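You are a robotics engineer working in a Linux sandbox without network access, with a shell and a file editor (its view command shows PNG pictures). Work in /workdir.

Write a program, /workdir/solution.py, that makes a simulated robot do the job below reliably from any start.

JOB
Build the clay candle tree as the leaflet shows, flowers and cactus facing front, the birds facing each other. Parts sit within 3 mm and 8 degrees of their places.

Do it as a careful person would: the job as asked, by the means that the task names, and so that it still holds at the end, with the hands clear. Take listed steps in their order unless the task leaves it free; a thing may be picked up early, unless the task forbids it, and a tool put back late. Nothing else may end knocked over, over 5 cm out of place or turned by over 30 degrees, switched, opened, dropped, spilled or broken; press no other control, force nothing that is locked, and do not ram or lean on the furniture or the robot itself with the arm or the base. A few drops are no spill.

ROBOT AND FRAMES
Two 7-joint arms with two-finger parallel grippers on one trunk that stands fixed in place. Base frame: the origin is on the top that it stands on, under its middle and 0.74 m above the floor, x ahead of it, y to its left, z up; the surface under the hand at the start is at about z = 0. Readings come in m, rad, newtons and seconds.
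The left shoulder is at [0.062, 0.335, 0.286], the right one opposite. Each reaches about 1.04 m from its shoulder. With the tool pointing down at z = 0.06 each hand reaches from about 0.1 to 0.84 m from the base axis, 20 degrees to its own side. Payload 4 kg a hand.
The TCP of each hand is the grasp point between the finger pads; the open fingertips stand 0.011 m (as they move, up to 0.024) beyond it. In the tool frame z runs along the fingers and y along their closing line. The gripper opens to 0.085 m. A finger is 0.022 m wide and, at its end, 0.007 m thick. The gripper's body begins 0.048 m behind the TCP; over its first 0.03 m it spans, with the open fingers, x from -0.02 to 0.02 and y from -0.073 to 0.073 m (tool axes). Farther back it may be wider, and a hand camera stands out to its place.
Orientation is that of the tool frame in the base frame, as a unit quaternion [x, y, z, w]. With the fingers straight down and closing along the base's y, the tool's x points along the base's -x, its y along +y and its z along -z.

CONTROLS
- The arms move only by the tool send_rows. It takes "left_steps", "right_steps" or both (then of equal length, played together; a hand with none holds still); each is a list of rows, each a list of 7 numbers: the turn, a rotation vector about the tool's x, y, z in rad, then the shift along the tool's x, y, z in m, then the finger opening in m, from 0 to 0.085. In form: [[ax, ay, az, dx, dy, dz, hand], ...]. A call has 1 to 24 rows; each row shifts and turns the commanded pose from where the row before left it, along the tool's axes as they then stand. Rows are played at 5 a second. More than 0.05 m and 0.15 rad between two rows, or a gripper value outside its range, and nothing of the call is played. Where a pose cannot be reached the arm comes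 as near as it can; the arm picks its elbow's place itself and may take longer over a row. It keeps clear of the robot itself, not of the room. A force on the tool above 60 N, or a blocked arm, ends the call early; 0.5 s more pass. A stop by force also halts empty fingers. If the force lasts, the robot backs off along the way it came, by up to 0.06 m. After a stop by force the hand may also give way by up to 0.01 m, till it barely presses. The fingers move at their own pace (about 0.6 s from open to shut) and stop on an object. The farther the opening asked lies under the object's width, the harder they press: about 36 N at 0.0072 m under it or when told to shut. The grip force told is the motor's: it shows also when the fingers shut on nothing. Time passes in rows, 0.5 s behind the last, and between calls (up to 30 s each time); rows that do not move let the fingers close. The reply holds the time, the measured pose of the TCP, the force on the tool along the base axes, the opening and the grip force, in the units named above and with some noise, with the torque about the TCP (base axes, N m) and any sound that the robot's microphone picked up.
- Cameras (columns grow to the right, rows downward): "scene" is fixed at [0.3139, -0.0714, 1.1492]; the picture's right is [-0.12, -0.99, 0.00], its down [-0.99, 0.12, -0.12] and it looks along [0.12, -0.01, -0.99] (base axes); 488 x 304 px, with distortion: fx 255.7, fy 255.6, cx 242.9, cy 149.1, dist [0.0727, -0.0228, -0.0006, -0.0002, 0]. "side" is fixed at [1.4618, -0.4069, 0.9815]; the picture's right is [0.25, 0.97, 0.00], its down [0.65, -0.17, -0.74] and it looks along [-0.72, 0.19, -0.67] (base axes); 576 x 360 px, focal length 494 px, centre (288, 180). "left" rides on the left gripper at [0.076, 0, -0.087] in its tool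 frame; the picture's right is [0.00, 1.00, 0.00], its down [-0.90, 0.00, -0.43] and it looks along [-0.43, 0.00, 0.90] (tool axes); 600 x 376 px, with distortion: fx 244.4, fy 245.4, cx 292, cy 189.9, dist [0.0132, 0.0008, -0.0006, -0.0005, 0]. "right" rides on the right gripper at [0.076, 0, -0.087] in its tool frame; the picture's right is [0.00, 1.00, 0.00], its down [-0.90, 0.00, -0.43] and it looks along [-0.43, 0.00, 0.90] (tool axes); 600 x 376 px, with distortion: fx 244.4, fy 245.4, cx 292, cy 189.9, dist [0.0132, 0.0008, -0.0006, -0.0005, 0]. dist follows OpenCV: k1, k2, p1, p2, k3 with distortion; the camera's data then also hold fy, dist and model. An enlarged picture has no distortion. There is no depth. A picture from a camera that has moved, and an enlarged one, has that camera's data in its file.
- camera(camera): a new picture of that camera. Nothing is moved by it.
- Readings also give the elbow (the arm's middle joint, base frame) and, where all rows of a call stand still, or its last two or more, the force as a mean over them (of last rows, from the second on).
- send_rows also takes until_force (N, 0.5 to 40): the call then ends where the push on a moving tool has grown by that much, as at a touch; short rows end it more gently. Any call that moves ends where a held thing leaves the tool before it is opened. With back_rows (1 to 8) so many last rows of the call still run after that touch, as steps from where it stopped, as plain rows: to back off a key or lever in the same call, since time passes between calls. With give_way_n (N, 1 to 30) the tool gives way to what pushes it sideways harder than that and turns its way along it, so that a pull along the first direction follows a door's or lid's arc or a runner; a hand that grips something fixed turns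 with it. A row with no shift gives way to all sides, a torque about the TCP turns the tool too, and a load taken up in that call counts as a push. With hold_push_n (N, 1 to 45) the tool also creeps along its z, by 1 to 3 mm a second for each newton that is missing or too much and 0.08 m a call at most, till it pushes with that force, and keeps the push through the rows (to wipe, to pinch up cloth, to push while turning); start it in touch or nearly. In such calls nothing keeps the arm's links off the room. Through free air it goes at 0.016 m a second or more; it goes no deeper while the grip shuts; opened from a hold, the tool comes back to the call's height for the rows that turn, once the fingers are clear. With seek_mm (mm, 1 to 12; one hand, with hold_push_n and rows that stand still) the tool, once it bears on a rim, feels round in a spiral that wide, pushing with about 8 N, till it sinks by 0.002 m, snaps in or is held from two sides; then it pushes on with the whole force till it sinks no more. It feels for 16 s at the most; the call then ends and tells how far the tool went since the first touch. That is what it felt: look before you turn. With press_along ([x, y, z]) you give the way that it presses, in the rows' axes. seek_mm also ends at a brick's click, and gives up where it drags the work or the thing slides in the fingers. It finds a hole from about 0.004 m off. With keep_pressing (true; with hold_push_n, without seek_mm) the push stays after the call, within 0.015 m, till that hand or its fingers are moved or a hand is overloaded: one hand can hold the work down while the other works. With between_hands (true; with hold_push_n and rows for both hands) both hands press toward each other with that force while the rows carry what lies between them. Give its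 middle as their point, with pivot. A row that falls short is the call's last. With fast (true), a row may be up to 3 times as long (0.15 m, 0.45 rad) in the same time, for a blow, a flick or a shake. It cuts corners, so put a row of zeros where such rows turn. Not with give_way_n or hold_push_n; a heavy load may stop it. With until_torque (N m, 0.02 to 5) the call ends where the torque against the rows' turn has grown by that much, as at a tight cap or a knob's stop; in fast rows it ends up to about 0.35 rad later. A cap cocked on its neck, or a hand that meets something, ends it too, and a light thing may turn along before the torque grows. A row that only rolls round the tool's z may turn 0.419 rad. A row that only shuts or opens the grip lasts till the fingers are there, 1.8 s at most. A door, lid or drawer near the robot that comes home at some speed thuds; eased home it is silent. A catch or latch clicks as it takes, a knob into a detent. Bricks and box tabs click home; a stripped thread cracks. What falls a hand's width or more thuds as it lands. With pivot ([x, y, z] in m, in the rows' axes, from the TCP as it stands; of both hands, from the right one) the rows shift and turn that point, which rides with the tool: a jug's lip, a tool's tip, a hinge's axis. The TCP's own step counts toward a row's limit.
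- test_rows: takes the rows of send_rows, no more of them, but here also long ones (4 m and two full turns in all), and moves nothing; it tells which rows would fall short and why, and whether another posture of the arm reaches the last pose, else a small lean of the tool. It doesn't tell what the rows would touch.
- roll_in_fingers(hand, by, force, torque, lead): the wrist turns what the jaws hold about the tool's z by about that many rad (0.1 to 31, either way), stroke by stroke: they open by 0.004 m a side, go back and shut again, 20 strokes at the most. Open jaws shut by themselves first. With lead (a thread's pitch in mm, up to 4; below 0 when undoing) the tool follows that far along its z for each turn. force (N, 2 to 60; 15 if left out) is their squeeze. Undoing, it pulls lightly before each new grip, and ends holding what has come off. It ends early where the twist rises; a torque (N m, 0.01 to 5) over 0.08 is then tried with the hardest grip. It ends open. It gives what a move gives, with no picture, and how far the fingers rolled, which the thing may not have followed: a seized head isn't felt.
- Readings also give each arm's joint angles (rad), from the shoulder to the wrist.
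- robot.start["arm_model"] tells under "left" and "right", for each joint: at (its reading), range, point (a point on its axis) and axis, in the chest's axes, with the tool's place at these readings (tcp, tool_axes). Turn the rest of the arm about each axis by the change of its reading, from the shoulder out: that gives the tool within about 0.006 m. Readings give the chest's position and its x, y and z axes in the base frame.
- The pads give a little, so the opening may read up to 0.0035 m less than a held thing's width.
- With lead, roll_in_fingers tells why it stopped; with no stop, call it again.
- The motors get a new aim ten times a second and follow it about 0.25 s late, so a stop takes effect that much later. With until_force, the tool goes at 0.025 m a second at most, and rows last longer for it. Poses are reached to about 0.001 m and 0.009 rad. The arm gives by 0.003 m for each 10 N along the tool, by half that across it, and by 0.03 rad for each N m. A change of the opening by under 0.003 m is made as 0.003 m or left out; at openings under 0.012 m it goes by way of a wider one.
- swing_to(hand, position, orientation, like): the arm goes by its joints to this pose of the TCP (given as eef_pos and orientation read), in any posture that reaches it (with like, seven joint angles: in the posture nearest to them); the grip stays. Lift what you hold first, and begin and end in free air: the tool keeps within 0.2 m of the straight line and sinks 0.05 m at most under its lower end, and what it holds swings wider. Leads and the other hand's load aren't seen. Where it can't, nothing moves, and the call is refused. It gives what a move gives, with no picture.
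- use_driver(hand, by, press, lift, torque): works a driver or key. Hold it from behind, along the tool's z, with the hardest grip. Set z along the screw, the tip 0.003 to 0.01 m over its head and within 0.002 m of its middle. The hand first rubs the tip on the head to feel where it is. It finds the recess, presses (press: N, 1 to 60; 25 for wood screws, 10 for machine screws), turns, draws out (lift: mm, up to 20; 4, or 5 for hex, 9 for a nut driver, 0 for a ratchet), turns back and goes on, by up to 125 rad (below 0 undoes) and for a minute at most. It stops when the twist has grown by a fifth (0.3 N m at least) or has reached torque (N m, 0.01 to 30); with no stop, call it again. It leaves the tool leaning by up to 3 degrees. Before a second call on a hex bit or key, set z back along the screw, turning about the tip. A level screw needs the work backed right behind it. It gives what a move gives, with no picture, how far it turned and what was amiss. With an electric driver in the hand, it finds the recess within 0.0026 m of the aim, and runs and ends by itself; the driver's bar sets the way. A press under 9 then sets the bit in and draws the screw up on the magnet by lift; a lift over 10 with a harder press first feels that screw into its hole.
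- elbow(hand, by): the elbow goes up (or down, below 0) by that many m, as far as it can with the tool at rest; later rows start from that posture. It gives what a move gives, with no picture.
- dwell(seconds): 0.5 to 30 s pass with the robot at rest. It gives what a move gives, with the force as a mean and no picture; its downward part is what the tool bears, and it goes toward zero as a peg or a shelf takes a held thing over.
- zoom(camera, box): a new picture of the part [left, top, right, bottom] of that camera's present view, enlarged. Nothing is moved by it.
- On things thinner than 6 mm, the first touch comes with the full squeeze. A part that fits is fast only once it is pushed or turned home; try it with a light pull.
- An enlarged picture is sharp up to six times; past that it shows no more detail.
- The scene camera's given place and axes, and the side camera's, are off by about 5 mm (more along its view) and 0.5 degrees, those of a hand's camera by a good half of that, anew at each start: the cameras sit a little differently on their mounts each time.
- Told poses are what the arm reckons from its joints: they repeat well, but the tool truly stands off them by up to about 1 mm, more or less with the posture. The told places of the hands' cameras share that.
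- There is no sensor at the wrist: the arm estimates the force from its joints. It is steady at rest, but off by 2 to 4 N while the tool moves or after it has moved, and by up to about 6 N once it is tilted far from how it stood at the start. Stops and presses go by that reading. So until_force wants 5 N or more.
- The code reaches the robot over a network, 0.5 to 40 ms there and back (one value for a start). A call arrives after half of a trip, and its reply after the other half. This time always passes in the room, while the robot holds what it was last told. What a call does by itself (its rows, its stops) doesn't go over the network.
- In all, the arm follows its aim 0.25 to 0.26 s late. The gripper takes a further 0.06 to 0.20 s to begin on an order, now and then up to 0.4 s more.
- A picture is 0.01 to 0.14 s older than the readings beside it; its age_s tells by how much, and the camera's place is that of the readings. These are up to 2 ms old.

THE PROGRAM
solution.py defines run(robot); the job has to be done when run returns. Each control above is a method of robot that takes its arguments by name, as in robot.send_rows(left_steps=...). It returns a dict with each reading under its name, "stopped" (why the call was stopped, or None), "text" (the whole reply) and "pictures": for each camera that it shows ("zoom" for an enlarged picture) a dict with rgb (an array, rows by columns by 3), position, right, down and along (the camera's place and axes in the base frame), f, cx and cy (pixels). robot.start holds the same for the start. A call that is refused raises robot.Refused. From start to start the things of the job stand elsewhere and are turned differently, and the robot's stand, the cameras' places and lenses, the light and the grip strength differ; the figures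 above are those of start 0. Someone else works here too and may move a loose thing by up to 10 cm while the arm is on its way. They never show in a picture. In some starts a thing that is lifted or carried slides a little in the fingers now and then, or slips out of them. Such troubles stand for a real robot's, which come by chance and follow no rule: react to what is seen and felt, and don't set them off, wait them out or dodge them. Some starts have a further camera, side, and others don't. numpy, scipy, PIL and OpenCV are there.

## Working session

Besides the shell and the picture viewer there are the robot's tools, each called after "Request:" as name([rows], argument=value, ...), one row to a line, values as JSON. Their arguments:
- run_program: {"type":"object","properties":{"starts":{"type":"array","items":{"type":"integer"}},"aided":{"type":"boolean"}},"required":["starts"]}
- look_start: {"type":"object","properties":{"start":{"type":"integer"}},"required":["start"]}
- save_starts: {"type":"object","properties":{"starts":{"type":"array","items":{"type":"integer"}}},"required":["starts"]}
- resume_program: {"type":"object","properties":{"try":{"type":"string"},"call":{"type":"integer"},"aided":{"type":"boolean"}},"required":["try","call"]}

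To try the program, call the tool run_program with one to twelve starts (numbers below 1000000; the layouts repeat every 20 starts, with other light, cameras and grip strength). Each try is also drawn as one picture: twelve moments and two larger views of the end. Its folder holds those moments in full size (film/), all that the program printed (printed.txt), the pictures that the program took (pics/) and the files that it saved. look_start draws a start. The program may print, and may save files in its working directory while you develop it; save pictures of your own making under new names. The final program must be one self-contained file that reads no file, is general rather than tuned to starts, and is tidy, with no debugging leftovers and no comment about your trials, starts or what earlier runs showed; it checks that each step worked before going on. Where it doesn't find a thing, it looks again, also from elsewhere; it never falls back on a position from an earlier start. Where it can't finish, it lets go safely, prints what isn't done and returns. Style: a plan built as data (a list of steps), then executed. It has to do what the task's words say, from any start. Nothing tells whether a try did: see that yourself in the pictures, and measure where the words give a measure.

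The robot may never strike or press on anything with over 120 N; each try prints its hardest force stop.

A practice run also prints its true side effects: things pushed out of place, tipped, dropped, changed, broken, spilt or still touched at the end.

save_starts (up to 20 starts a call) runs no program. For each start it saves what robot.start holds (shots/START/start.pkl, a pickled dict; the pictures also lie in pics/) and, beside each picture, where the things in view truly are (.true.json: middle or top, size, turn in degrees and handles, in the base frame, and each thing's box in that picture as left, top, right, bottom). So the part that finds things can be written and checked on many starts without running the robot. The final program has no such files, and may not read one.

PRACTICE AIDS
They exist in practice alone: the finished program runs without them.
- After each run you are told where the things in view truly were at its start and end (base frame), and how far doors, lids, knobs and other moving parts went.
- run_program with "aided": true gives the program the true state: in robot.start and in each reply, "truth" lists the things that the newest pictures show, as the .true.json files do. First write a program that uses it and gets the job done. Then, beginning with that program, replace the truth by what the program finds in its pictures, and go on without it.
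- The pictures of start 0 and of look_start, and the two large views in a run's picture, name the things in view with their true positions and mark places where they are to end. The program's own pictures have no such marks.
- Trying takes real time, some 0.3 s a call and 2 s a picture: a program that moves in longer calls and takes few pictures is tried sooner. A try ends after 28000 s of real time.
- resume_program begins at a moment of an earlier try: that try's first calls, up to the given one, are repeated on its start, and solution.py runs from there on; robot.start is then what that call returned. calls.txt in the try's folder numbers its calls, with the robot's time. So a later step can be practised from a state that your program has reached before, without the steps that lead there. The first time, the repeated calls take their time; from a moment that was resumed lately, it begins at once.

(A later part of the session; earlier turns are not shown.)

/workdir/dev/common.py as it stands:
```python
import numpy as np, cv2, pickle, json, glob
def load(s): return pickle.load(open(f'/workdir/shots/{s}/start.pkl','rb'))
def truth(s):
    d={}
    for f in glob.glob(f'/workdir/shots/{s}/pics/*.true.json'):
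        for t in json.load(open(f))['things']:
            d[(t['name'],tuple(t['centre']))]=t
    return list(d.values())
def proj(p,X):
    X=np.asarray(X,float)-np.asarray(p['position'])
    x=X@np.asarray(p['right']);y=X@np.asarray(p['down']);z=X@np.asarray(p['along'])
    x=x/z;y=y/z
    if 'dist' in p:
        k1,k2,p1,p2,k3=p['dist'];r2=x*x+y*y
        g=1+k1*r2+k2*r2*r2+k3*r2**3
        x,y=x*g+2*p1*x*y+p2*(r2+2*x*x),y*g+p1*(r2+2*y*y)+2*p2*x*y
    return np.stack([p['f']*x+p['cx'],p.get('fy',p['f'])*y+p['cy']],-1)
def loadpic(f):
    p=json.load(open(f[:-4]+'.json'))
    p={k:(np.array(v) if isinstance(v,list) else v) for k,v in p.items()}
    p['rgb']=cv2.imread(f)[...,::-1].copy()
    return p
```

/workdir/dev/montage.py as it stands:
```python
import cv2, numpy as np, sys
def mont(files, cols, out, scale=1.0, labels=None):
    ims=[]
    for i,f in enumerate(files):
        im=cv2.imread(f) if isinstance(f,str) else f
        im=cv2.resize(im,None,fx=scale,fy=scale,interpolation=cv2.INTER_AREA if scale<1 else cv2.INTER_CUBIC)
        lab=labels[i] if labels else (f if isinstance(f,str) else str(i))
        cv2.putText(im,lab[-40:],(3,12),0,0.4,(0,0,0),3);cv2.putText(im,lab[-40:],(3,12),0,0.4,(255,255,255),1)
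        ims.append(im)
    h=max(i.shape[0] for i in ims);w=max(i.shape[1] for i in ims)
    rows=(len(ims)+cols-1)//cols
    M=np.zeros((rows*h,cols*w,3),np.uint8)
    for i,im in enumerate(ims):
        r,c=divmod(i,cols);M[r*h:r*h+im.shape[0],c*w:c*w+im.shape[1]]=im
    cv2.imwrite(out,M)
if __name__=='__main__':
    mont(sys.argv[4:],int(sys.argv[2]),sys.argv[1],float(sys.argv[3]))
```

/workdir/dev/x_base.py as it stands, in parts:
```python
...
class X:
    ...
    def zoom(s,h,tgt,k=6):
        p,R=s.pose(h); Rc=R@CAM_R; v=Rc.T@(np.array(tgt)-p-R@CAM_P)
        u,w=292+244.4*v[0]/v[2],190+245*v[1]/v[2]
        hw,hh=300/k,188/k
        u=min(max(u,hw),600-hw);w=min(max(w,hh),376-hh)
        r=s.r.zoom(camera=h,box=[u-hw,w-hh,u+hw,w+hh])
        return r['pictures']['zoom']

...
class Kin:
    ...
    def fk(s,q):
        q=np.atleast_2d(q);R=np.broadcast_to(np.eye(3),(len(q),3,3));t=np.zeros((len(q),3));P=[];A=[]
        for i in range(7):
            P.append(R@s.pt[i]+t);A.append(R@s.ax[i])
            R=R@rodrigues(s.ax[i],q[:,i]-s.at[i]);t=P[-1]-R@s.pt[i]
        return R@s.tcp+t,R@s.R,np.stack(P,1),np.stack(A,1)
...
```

Request:
run_program(starts=[9], aided=true)

```text
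start 9: the program crashed; ended at 246 s after 117 calls; force stops 0; side effects: none; picture: runs/005_start9/film.png
truly, at the start (base frame, m): clay tree foot middle [0.396, -0.221, 0.103], turned 51.0 degrees; long bough middle [0.455, -0.091, 0.028], turned 134.0 degrees; tall bead middle [0.312, -0.421, 0.021], turned -28.0 degrees; short bough middle [0.731, -0.4, 0.025], turned 137.0 degrees; short bead middle [0.546, -0.095, 0.011], turned -18.0 degrees; clay cactus middle [0.281, -0.054, 0.029], turned 14.0 degrees; clay pineapple middle [0.199, 0.147, 0.027], turned -5.0 degrees; clay pineapple middle [0.071, -0.111, 0.027], turned 135.0 degrees; yellow clay flower middle [0.53, -0.329, 0.025], turned -167.0 degrees; yellow clay flower middle [0.159, -0.109, 0.025], turned 130.0 degrees; pink clay flower middle [0.529, -0.42, 0.025], turned 149.0 degrees; pink clay flower middle [0.22, 0.013, 0.025], turned -176.0 degrees; clay bird middle [0.627, -0.408, 0.023], turned 161.0 degrees; clay bird middle [0.126, 0.018, 0.023], turned 120.0 degrees; candle cup middle [0.659, -0.259, 0.018], turned 177.0 degrees; candle cup middle [0.265, -0.158, 0.018], turned 22.0 degrees
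truly, at the end (base frame, m): clay tree foot middle [0.396, -0.221, 0.103], turned 51.0 degrees; long bough middle [0.455, -0.091, 0.028], turned 134.0 degrees; tall bead middle [0.312, -0.421, 0.021], turned -20.0 degrees; short bough middle [0.731, -0.4, 0.025], turned 137.0 degrees; short bead middle [0.546, -0.095, 0.011], turned -18.0 degrees; clay cactus middle [0.281, -0.054, 0.029], turned 14.0 degrees; clay pineapple middle [0.199, 0.147, 0.027], turned -5.0 degrees; clay pineapple middle [0.071, -0.111, 0.027], turned 135.0 degrees; yellow clay flower middle [0.531, -0.329, 0.025], turned -167.0 degrees; yellow clay flower middle [0.159, -0.109, 0.025], turned 130.0 degrees; pink clay flower middle [0.529, -0.42, 0.025], turned 149.0 degrees; pink clay flower middle [0.22, 0.013, 0.025], turned -176.0 degrees; clay bird middle [0.628, -0.408, 0.023], turned 162.0 degrees; clay bird middle [0.126, 0.018, 0.023], turned 120.0 degrees; candle cup middle [0.659, -0.259, 0.018], turned 177.0 degrees; candle cup middle [0.265, -0.158, 0.018], turned 22.0 degrees
 0.0381 37.3 220.2
HELD tb 0.0381 37.3 [0.7, -0.1, 1.2]
right t 221.6 err [0.3 0.9 0.2] [ 0.0019 -0.0005  0.0003] q [-0.562, 0.36, -0.269, 2.375, 0.23, 0.428, 2.752] F [-0.5, -0.5, -2.8] []
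right t 223.6 err [0.  0.5 0.3] [ 0.0019 -0.0005  0.0003] q [-0.712, -0.091, -0.325, 1.864, -0.028, 1.365, 3.049] F [0.4, -0.3, -3.1] []
right swing t 228.6 err [ 0.4 -0.1 -0.4] q [-0.023, 0.438, -0.033, 1.223, 0.014, 1.482, 1.569] None
right t 230.8 err [-0.1 -0.1  0.8] [-0.0075 -0.0005 -0.0013] q [-0.642, 0.73, -0.237, 1.286, -0.808, 1.688, 2.131] F [1.3, -1.3, -3.6] []
right t 233.1 err [ 0.4  0.2 -1.2] [ 0.0028 -0.0057 -0.    ] q [-0.019, 0.44, -0.031, 1.222, 0.017, 1.485, 1.559] F [0.6, 0.6, -1.2] []
right t 236.1 err [-0.3  0.6  0.6] [-0.006  0.004 -0.   ] q [-0.213, 0.463, -0.354, 1.213, 0.15, 1.494, 3.023] F [-0.7, -0.2, -1.4] []
right swing t 238.5 err [-0.5 -0.1 -0.2] q [-0.391, -0.096, -0.033, 1.876, -0.005, 1.358, 3.012] None
right t 240.5 err [-1.   0.6 -0.1] [ 0.0005  0.0019 -0.0016] q [-0.445, 0.38, -0.117, 2.393, 0.115, 0.375, 2.882] F [-0.2, -0.1, -0.1] []
right t 242.2 err [-0.1 -0.4  0. ] [-0.001   0.0044  0.0003] q [-0.492, 0.485, -0.178, 2.416, 0.316, 0.264, 2.681] F [0.2, -0.5, 1.5] []
grip 0.0584 0.1 243.3
right t 245.3 err [-1.   0.3  1.2] [ 0.0005 -0.0063  0.0003] q [-0.764, -0.08, -0.375, 1.95, -0.03, 1.26, 3.053] F [0.1, 0.7, -2.3] []
grip 0.0584 0.1 246.0
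Traceback (most recent call last):
  File "solution.py", line 143, in run
    show('sb',c('short bough'),137,0.03,0.038,2)
    ~~~~^^^^^^^^^^^^^^^^^^^^^^^^^^^^^^^^^^^^^^^^
  File "solution.py", line 124, in show
    go('right',[c[0],c[1],0.3],R)
    ~~^^^^^^^^^^^^^^^^^^^^^^^^^^^
  File "solution.py", line 95, in go
    return x.swing(h,p,R,q)
           ~~~~~~~^^^^^^^^^
  File "solution.py", line 38, in swing
    r=s.upd(s.r.swing_to(hand=h,position=[float(v) for v in p],orientation=Rot.from_matrix(R).as_quat().tolist(),**kw))
            ~~~~~~~~~~~~^^^^^^^^^^^^^^^^^^^^^^^^^^^^^^^^^^^^^^^^^^^^^^^^^^^^^^^^^^^^^^^^^^^^^^^^^^^^^^^^^^^^^^^^^^^^^^
Refused: it found no way there; nothing moved
```

```bash
cd /workdir; ls runs/005*; grep -E 'noik|ERR|STOP|HELD|^grip' runs/005_start9/printed.txt | cut -c1-200
```

```text
calls.txt
film
film.png
pics
printed.txt
solution.py
grip 0.0851 0.0 39.3
grip 0.0451 0.0 40.6
grip 0.0199 0.1 41.8
grip 0.0851 0.0 56.6
grip 0.0451 0.1 57.8
grip 0.0199 0.0 59.0
grip 0.0399 0.0 62.3
grip 0.0199 37.6 80.5
HELD flower 0.0199 37.6 [-0.2, -0.1, 2.2]
grip 0.0399 0.1 127.2
grip 0.0399 0.1 131.4
grip 0.0199 37.9 153.3
HELD bird 0.0199 37.9 [-0.9, -0.1, 1.1]
grip 0.0395 0.1 175.2
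grip 0.0497 0.0 179.8
grip 0.0276 37.8 186.4
HELD cup 0.0276 37.8 [0.4, 0.4, 1.3]
grip 0.0508 0.0 208.5
grip 0.0584 0.0 211.4
grip 0.0381 37.3 220.2
HELD tb 0.0381 37.3 [0.7, -0.1, 1.2]
grip 0.0584 0.1 243.3
grip 0.0584 0.1 246.0
```

```bash
cd /workdir; python3 - <<'E'
import sys,cv2,glob; sys.path.insert(0,'dev')
from montage import mont
f=sorted(glob.glob('runs/005_start9/pics/*zoom.png'));print(len(f))
ims=[cv2.imread(x)[::-1,::-1].copy() for x in f];lab=[x[-12:] for x in f]
mont(ims[:9],3,'dev/m1.png',0.9,lab[:9]);mont(ims[9:20],3,'dev/m2.png',1,lab[9:20]);mont(ims[20:],4,'dev/m3.png',0.8,lab[20:])
E
```

```text
36
```

View /workdir/dev/m1.png

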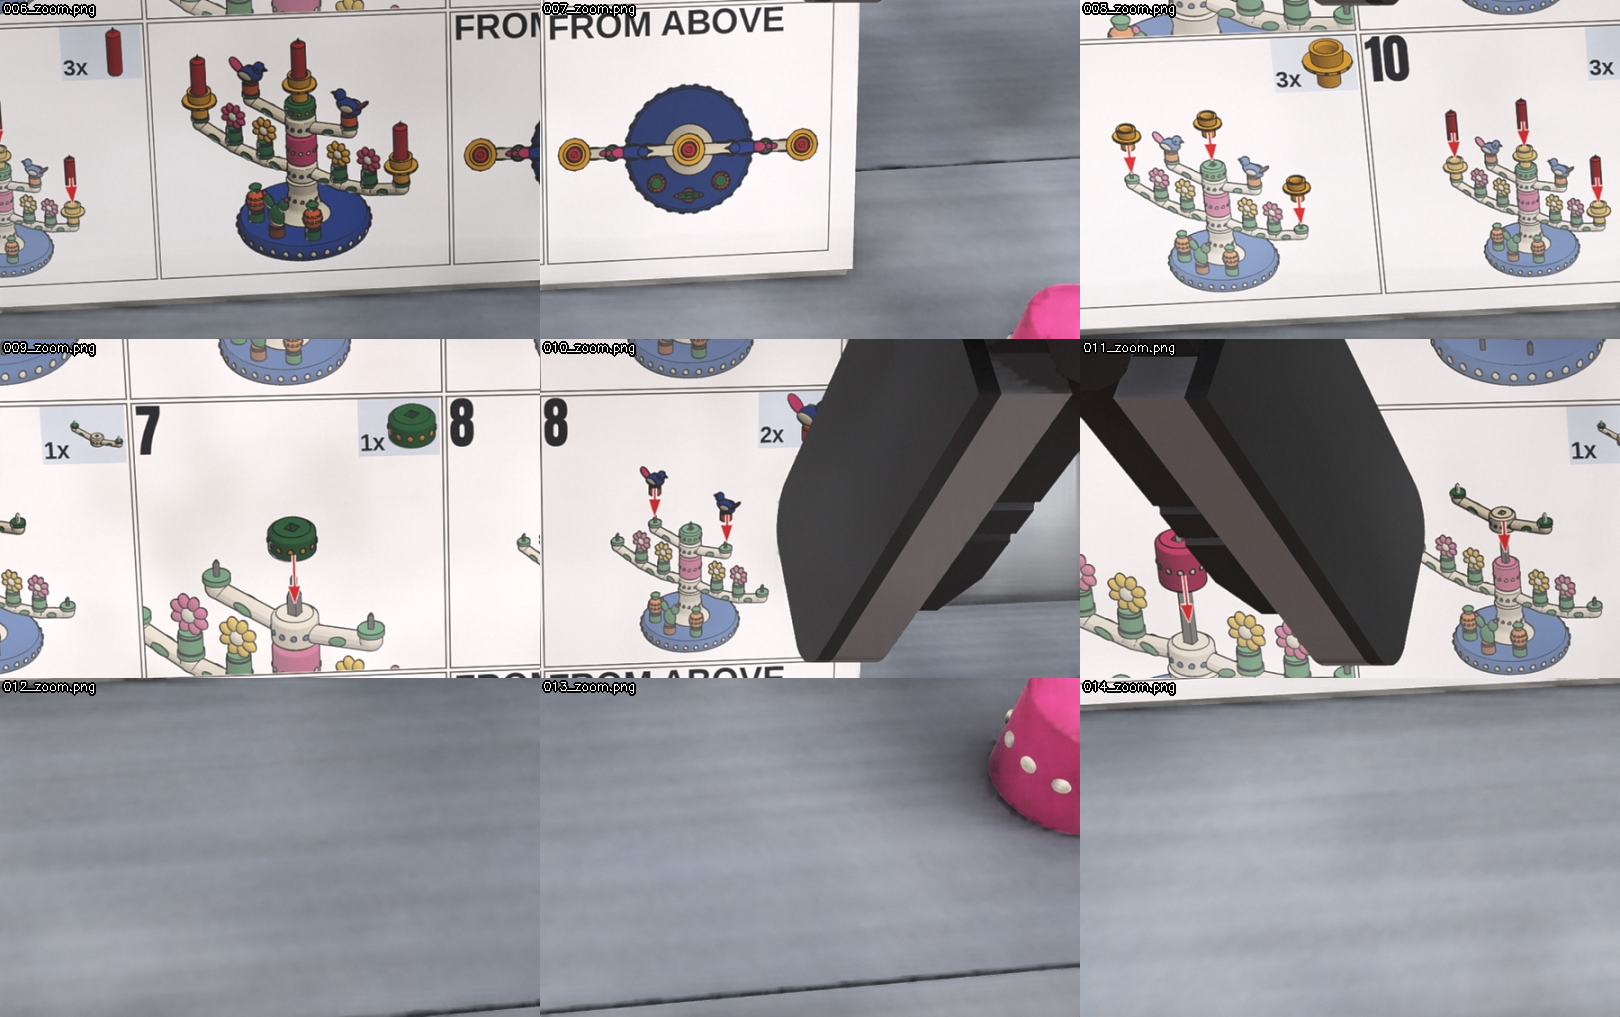

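View /workdir/dev/m2.png

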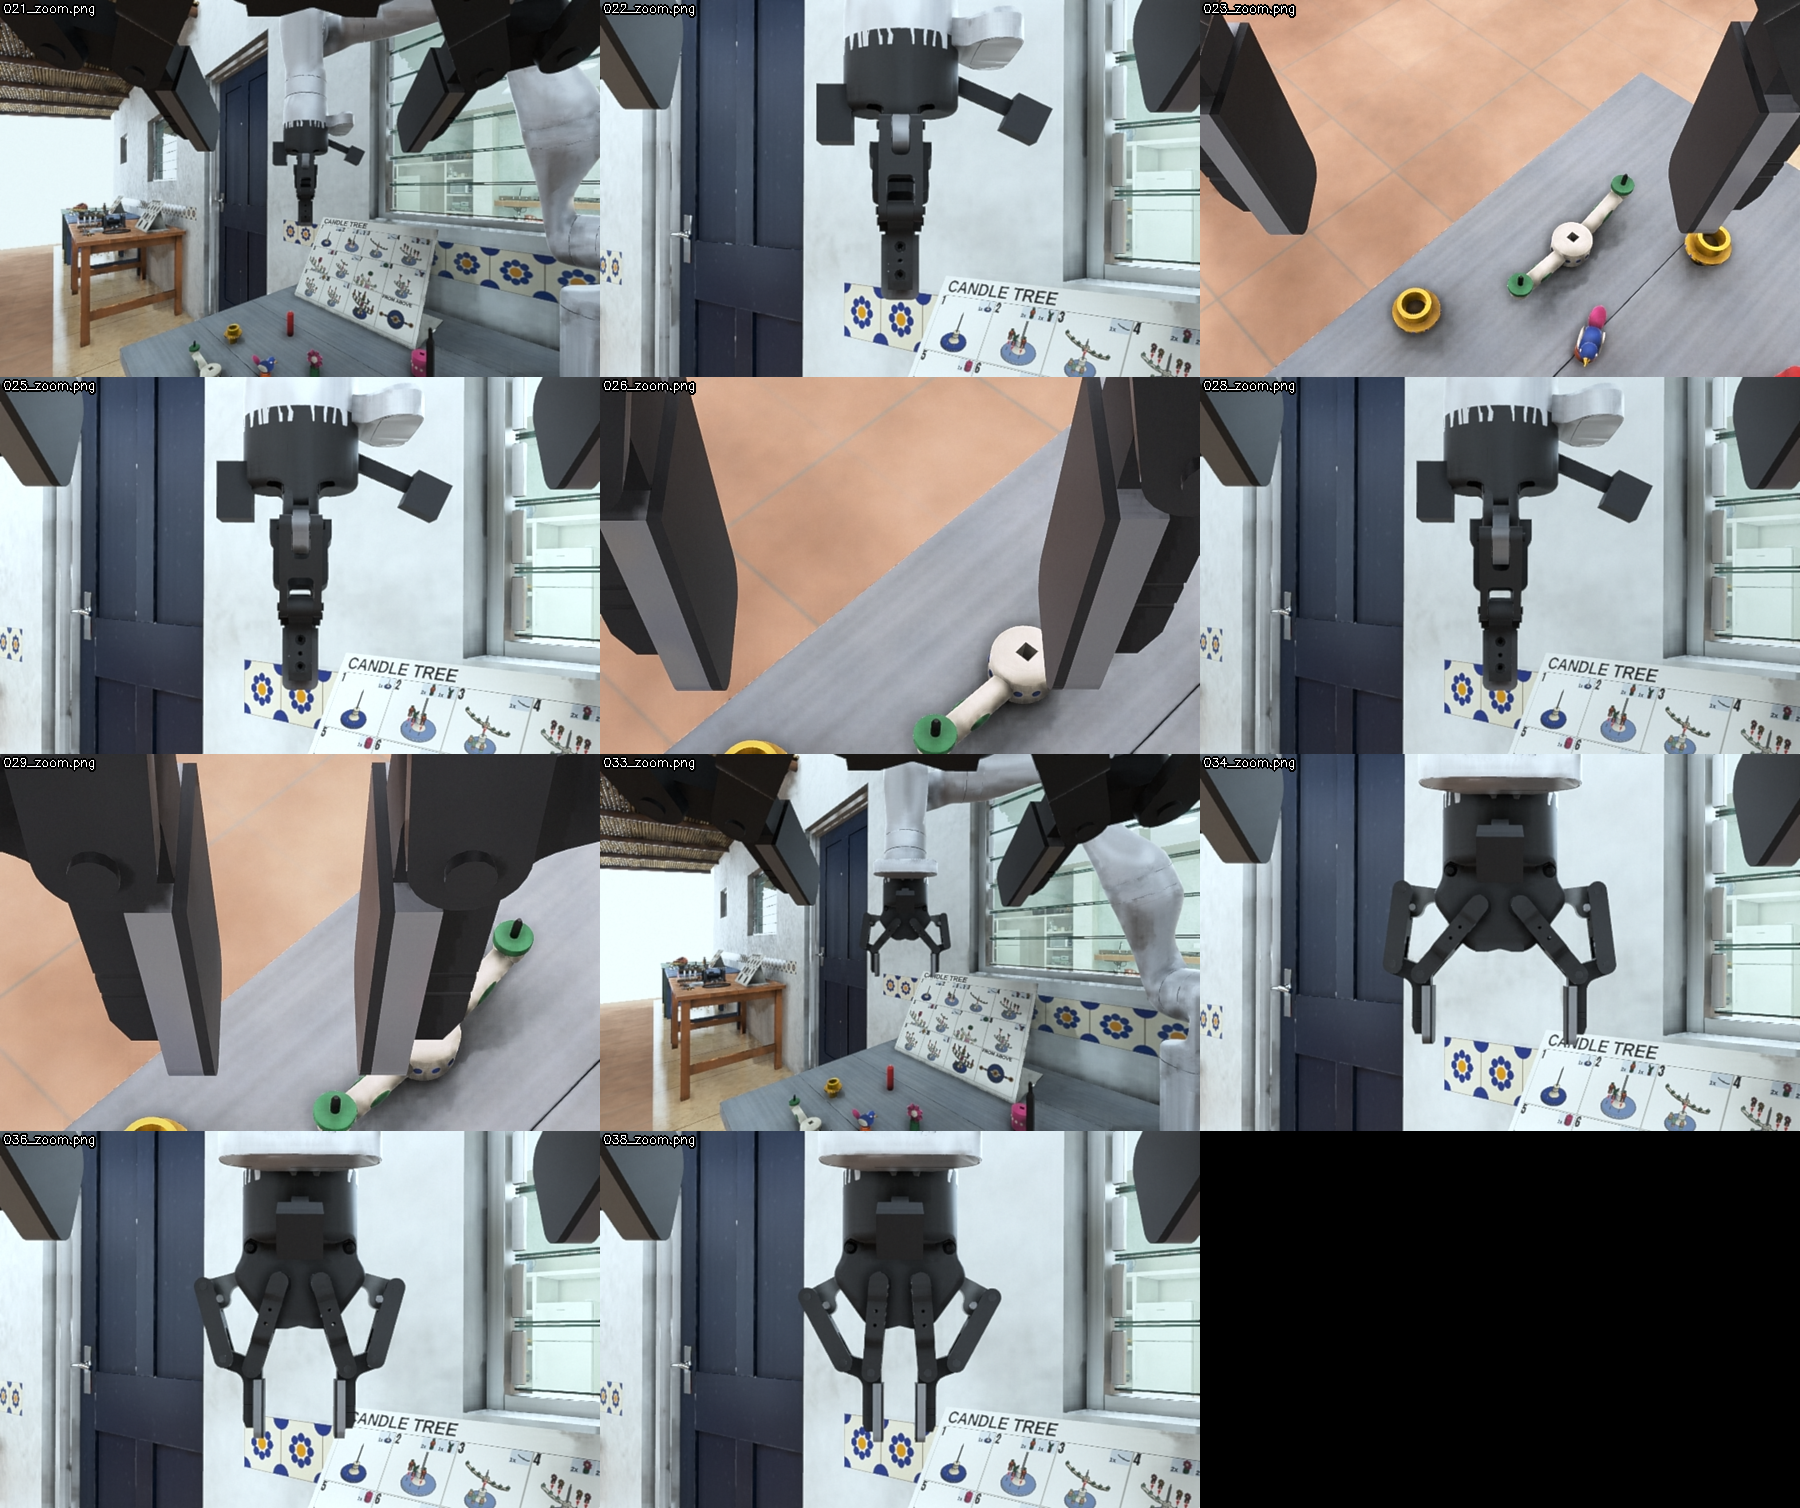

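View /workdir/dev/m3.png

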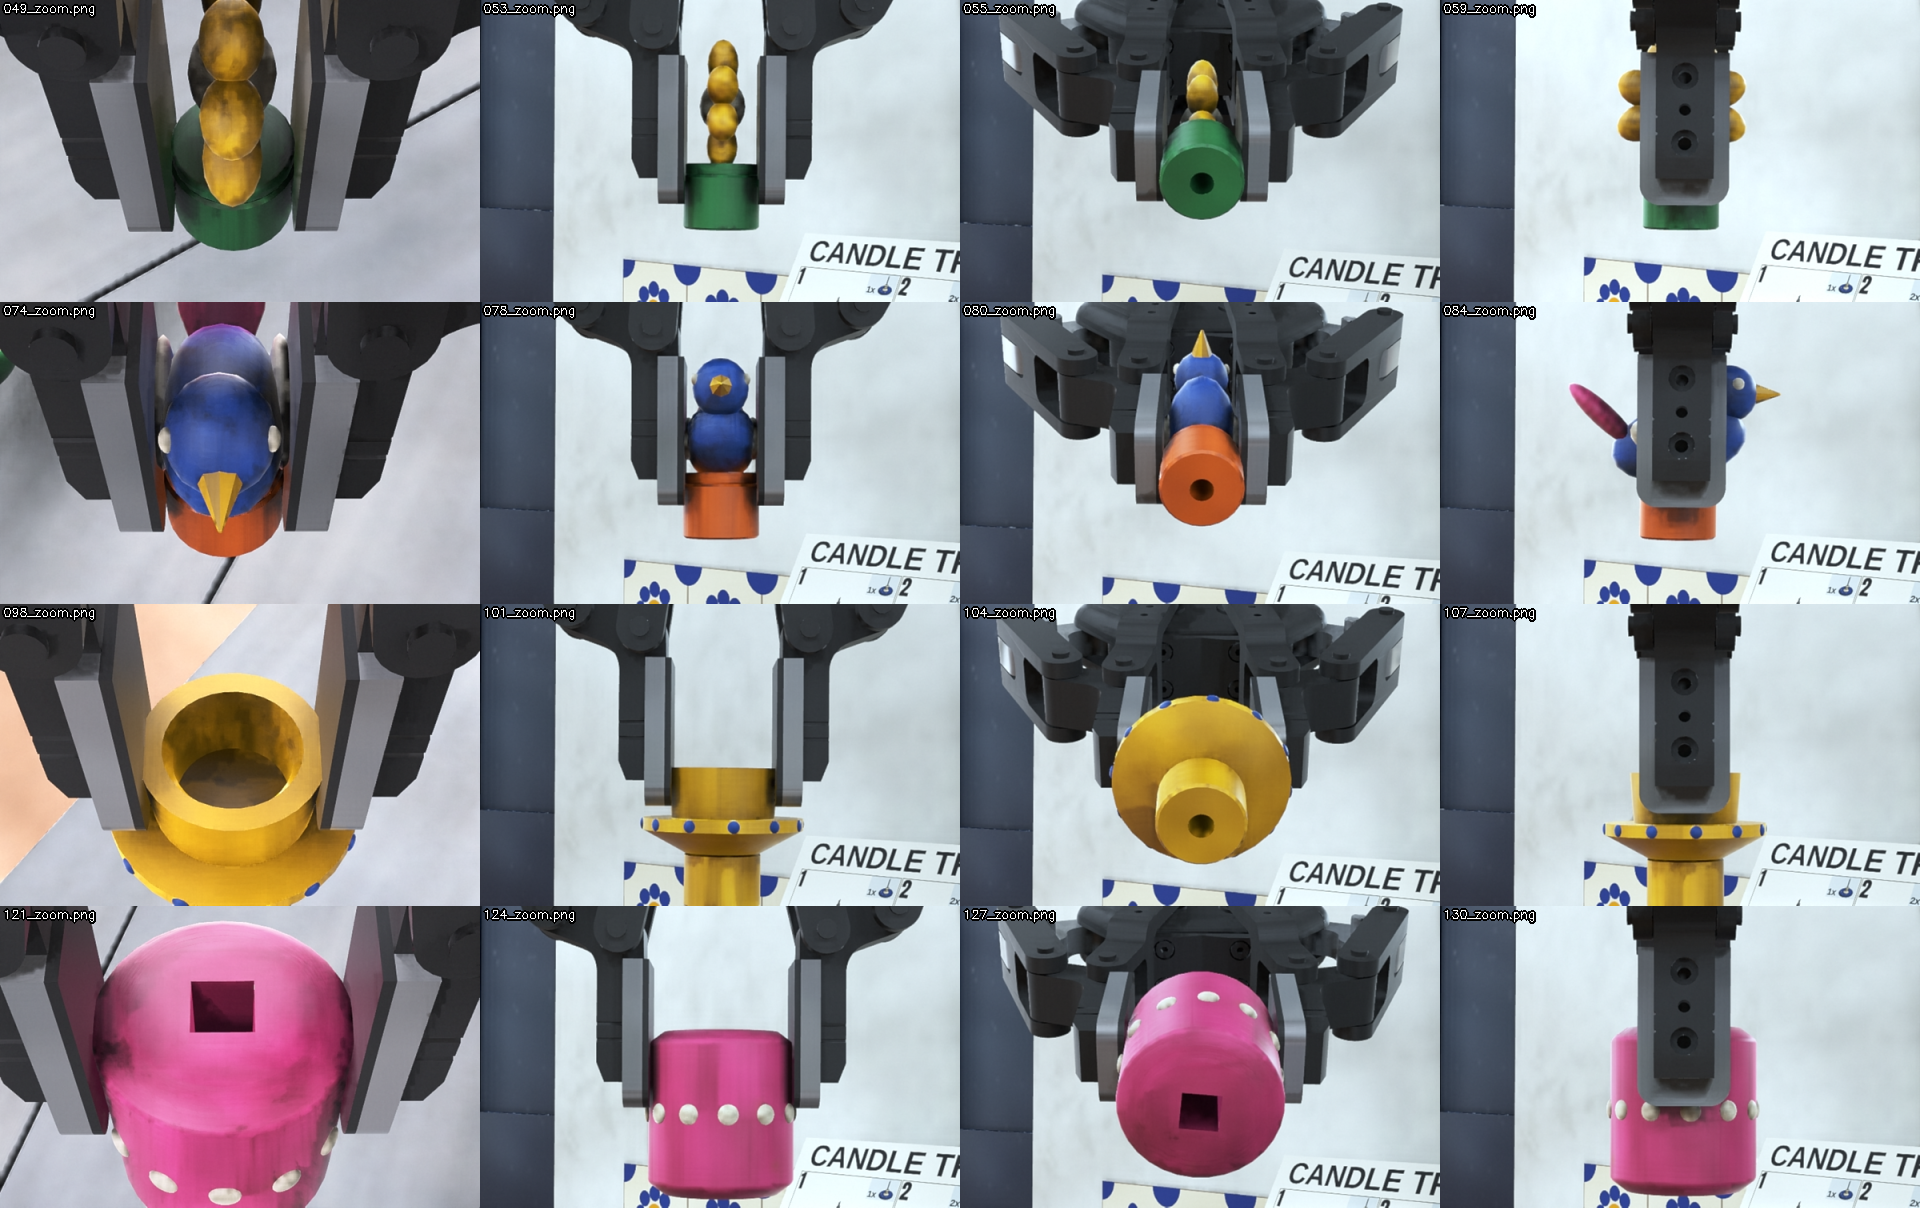

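```bash
cd /workdir; cat >> dev/common.py <<'E'
def rect(p,o,a,b,ar,br,res,step):
    A=np.arange(ar[0],ar[1],res);B=np.arange(br[1],br[0],-res)
    X=np.array(o)+A[None,:,None]*np.array(a)/1000+B[:,None,None]*np.array(b)/1000
    uv=proj(p,X).astype(np.float32)
    im=cv2.remap(np.ascontiguousarray(p['rgb'][...,::-1]),uv[...,0]-.5,uv[...,1]-.5,cv2.INTER_CUBIC)
    o=im.copy()
    for v in range(int(np.ceil(ar[0]/step))*step,int(ar[1]),step):
        x=int((v-ar[0])/res);cv2.line(o,(x,0),(x,len(B)),(0,0,255) if v==0 else (255,255,0),1)
        if v%(2*step)==0: cv2.putText(im,str(v),(x+1,len(B)-3),0,0.35,(0,0,255),1);cv2.putText(o,str(v),(x+1,len(B)-3),0,0.35,(0,0,255),1)
    for v in range(int(np.ceil(br[0]/step))*step,int(br[1]),step):
        y=int((br[1]-v)/res);cv2.line(o,(0,y),(len(A),y),(0,0,255) if v==0 else (255,255,0),1)
        if v%(2*step)==0: cv2.putText(im,str(v),(1,y-1),0,0.35,(0,0,255),1);cv2.putText(o,str(v),(1,y-1),0,0.35,(0,0,255),1)
    return cv2.addWeighted(im,0.6,o,0.4,0)
E
python3 - <<'E'
import sys,cv2,glob; sys.path.insert(0,'dev')
from common import *; from montage import mont
L=lambda n:loadpic(f'runs/005_start9/pics/{n:03d}_zoom.png')
S=[0.55,-0.33,0.33]
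g=lambda im:(255*(im/255)**0.6).astype(np.uint8)
ims=[g(rect(L(n),S,[-1,0,0],[0,0,1],(-80,115),(-35,165),0.33,10)) for n in (28,)]+[g(rect(L(n),S,[-1,0,0],[0,0,1],(-90,90),(-35,165),0.33,10)) for n in (34,38)]
mont(ims,3,'dev/m1.png',1)
import pickle
m=pickle.load(open('runs/004_start9/meta.pkl','rb'))
def side(i,c,yaw,ar,br,res=0.12,step=5):
    a=np.radians(yaw);return rect(m[i][3],[c[0],c[1],0],[np.cos(a),np.sin(a),0],[0,0,1],ar,br,res,step)
ims=[side(0,(0.627,-0.408),161,(-36,36),(-8,62)),side(1,(0.53,-0.329),-167,(-36,36),(-8,62)),side(14,(0.281,-0.054),14,(-36,36),(-8,62)),side(16,(0.199,0.147),90,(-36,36),(-8,62))]
ims+=[rect(L(101),S,[-1,0,0],[0,0,1],(-36,36),(-60,10),0.12,5),rect(L(84),S,[-1,0,0],[0,0,1],(-36,36),(-45,25),0.12,5)]
mont(ims,3,'dev/m2.png',1)
E
```

```text
(no output)
```

View /workdir/dev/m1.png

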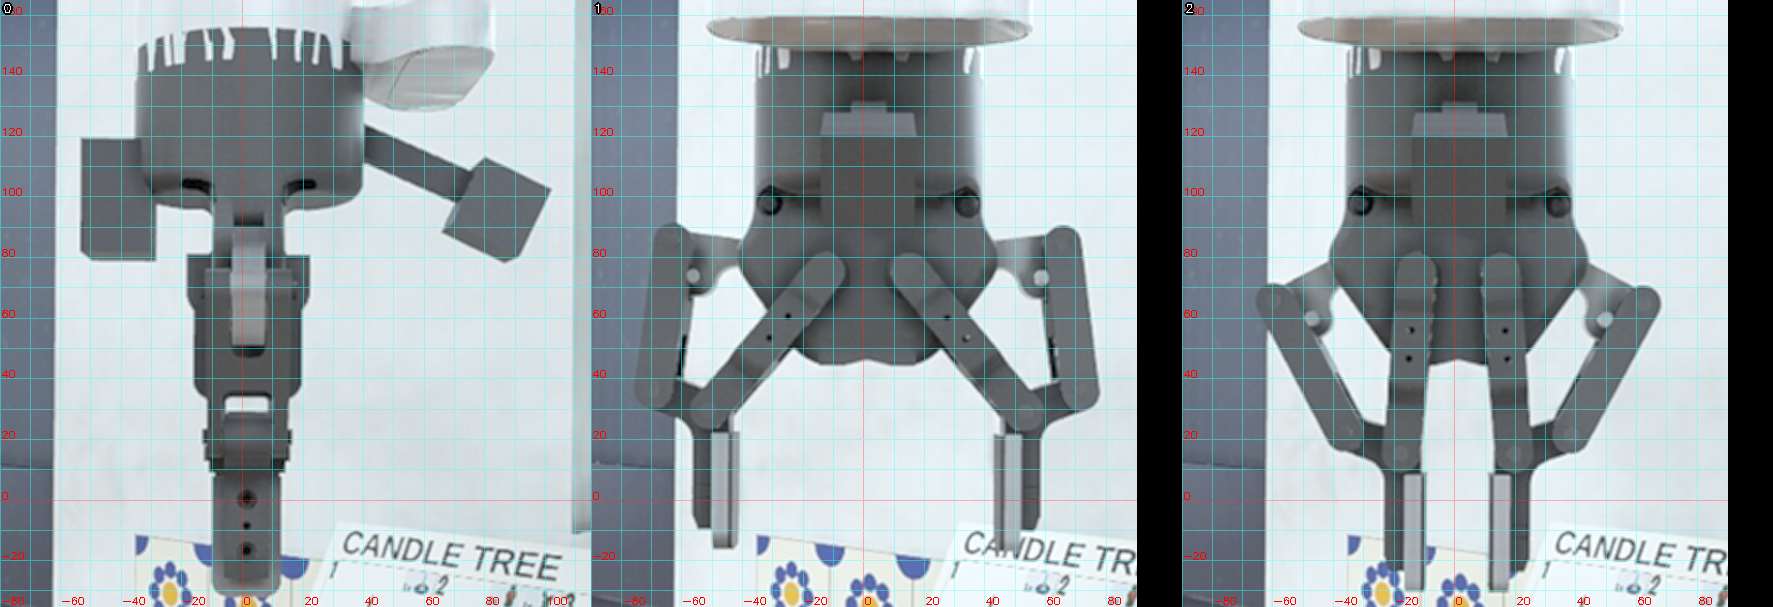

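View /workdir/dev/m2.png

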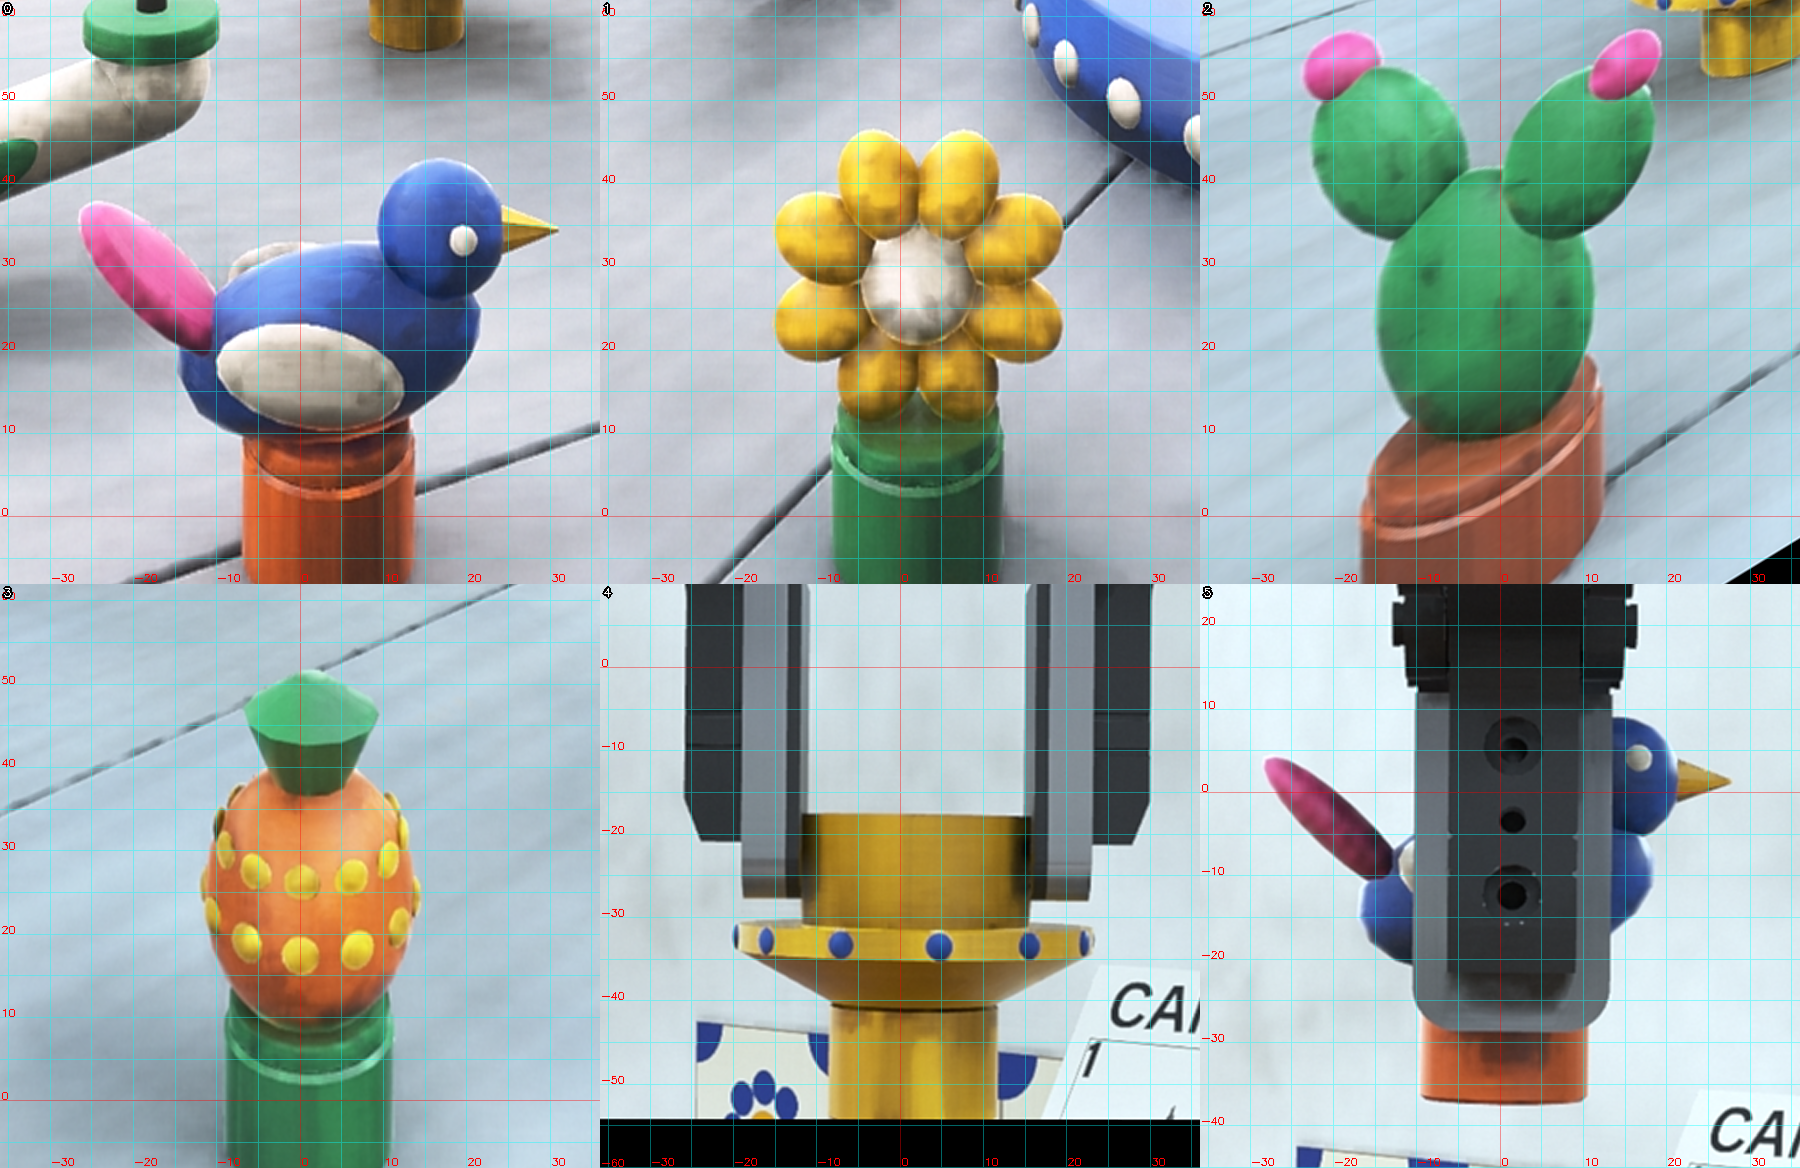

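```bash
cd /workdir; cat > dev/ikfit.py <<'E'
import sys,re; sys.path.insert(0,'/workdir/dev')
from common import *; from x_base import *
d=load(9);K={h:Kin(d['arm_model'][h],np.array(d['chest position'])) for h in('left','right')}
data=[]
for run in ('003','004','005'):
    last={h:np.array(d[h+'_joint angles']) for h in K}
    for l in open(f'/workdir/runs/{run}_start9/printed.txt'):
        m=re.match(r'(left|right) (swing )?t .* q (\[.*?\])',l)
        if not m: continue
        q=np.array(eval(m[3]))
        if not m[2] and np.abs(q-last[m[1]]).max()>0.25: data.append((m[1],last[m[1]],q))
        last[m[1]]=q
def sim(k,q0,q1,W):
    p0,R0=[a[0] for a in k.fk(q0)[:2]];p1,R1=[a[0] for a in k.fk(q1)[:2]]
    rv=Rot.from_matrix(R0.T@R1).as_rotvec();q=q0.copy()
    for t in list(np.linspace(0,1,30))+[1,1]:
        p=p0+(p1-p0)*t;R=R0@Rot.from_rotvec(rv*t).as_matrix()
        pp,RR,P,A=[a[0] for a in k.fk(q)]
        e=np.r_[p-pp,Rot.from_matrix(R@RR.T).as_rotvec()]
        J=np.c_[np.cross(A,pp-P),A].T
        q=q+W*(J.T@np.linalg.solve((J*W)@J.T+1e-5*np.eye(6),e))
    return q
np.set_printoptions(precision=2,suppress=True,linewidth=200)
for h,q0,q1 in data[::3]:
    q=sim(K[h],q0,q1,np.ones(7));print(h[0],q0,q1,(q1-q)[[0,2,4,6]])
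E
python3 dev/ikfit.py
python3 - <<'E'
import sys,cv2,glob; sys.path.insert(0,'/workdir/dev')
from common import *; from montage import mont
ims=[]
for s in (12,10,9,8):
    p=load(s)['pictures']['side'];v=p['position'].copy();v[2]=0;v/=np.linalg.norm(v);a=np.cross([0,0,1],v)
    print(s,a)
    ims.append(rect(p,[0,0,0],a,[0,0,1],(-350,350),(-100,1300),2,50))
mont(ims,4,'/workdir/dev/m1.png',1.2)
E
```

```text
l [ 0.75  0.47 -0.17  1.44  0.08  1.24  2.21] [ 0.15  0.21 -0.06  1.49  0.01  1.45  2.92] [-0.04 -0.05  0.01 -0.01]
l [ 0.91  0.39 -0.26  1.32  0.2   1.15  2.82] [-0.03  1.05 -1.69  1.62  1.08  1.15  3.06] [-0.33 -1.09  1.2  -0.92]
l [ 0.75  0.47 -0.17  1.44  0.08  1.24  2.21] [ 0.74  0.42 -0.19  1.19  0.08  1.54  2.22] [-0.01 -0.02  0.01 -0.01]
r [-0.44  0.7  -0.01  1.04 -0.47  1.78 -0.92] [-0.44  0.89 -0.    1.31 -0.47  1.35 -0.7 ] [ 0.    0.01 -0.    0.  ]
r [ 0.02  0.8   0.02  1.36 -0.01  0.97 -2.1 ] [ 0.04  0.63  0.05  0.99 -0.03  1.52 -2.09] [ 0.02  0.03 -0.02  0.01]
r [-0.46  0.64  0.02  1.14 -0.62  1.24 -1.67] [-0.5   0.85 -0.05  1.41 -0.75  0.85 -1.35] [ 0.01  0.01 -0.01  0.01]
r [-0.23  0.9  -0.02  1.04  0.01  1.2  -2.1 ] [-0.22  0.83  0.02  0.62 -0.01  1.7  -2.09] [ 0.01  0.03 -0.02  0.01]
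r [-0.16  0.53  0.03  1.35  0.1   1.86  0.19] [-0.18  0.78  0.    1.6   0.1   1.36  0.13] [-0.02 -0.03  0.01 -0.02]
r [-0.38  0.36  0.    2.19 -0.    0.59 -0.14] [-0.37  0.05  0.01  1.83 -0.    1.25 -0.14] [ 0.01  0.01 -0.    0.  ]
l [ 0.33  0.65  0.02  1.13 -0.6   1.51 -1.28] [ 0.32  0.83 -0.01  1.38 -0.64  1.16 -1.04] [-0.   -0.01  0.   -0.  ]
l [ 0.39  0.99 -0.01  1.09 -0.56  1.36 -0.97] [ 0.4   0.84 -0.01  0.77 -0.55  1.76 -1.22] [-0.   -0.01  0.01 -0.  ]
l [ 0.39  0.45  0.02  1.48 -0.63  0.97 -1.82] [ 0.27  0.75 -0.17  1.74 -0.9   0.5  -1.35] [ 0.    0.01 -0.01  0.  ]
l [ 0.39  0.58 -0.08  2.03 -0.83  0.78 -0.81] [ 0.43  0.25 -0.02  1.77 -0.62  1.25 -1.24] [-0. -0.  0. -0.]
l [ 0.42  0.35 -0.01  1.64 -0.24  1.71 -0.4 ] [ 0.42  0.65 -0.02  1.89 -0.25  1.18 -0.28] [-0.01 -0.01  0.   -0.01]
l [ 0.79  0.71 -0.02  1.72 -0.06  1.31 -0.08] [ 0.8   0.45 -0.    1.47 -0.06  1.81 -0.1 ] [ 0.01  0.02 -0.    0.01]
l [ 0.5   0.66 -0.01  1.11 -0.6   1.42 -1.45] [ 0.48  0.79 -0.04  1.33 -0.65  1.12 -1.23] [-0. -0.  0. -0.]
l [ 0.75  0.47 -0.17  1.44  0.08  1.24  2.21] [ 0.74  0.42 -0.19  1.19  0.08  1.54  2.22] [-0.01 -0.02  0.01 -0.01]
r [ 0.02  0.4   0.02  1.38 -0.01  1.36 -2.91] [ 0.07  0.65  0.11  1.75 -0.1   0.75 -2.82] [ 0.06  0.1  -0.09  0.08]
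r [-0.65  0.74 -0.25  1.28 -0.8   1.69  2.12] [-0.03  0.43 -0.04  1.23  0.02  1.48  1.56] [-0.01 -0.01  0.01 -0.  ]
r [ 0.11  0.75  0.18  1.77 -0.2   0.64 -2.73] [ 0.17  0.39  0.26  1.4  -0.1   1.36 -2.82] [ 0.01  0.01 -0.    0.  ]
r [-0.02  0.44 -0.03  1.22  0.01  1.49  1.56] [-0.64  0.74 -0.23  1.28 -0.81  1.7   2.13] [ 0.01  0.01 -0.01  0.  ]
r [-0.15  0.67 -0.04  0.84  0.02  1.64  2.94] [-0.22  0.87 -0.16  1.34  0.15  0.94  2.84] [-0.07 -0.12  0.12 -0.08]
r [ 0.09  0.9  -0.06  1.17  0.05  1.07  2.82] [ 0.1   0.77 -0.07  0.64  0.04  1.74  2.83] [-0.   -0.01  0.01 -0.  ]
r [-0.02  0.43 -0.03  1.23  0.02  1.47  1.56] [-0.21  0.46 -0.35  1.22  0.15  1.49  3.02] [ 0.01  0.02 -0.01  0.01]
r [-0.3  -0.08  0.04  1.96  0.01  1.26  3.  ] [-0.41  0.32 -0.07  2.37  0.06  0.46  2.94] [-0.09 -0.11  0.08 -0.09]
r [-0.64  0.73 -0.24  1.29 -0.81  1.69  2.13] [-0.02  0.44 -0.03  1.22  0.02  1.49  1.56] [-0.01 -0.01  0.01 -0.  ]
r [-0.49  0.48 -0.18  2.42  0.32  0.26  2.68] [-0.76 -0.08 -0.38  1.95 -0.03  1.26  3.05] [-0.02 -0.02 -0.    0.  ]
12 [-0.84356517 -0.53702681  0.        ]
10 [-0.25471414  0.96701639  0.        ]
9 [ 0.1240898   0.99227099 -0.        ]
8 [-0.0124091  0.999923   0.       ]
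```

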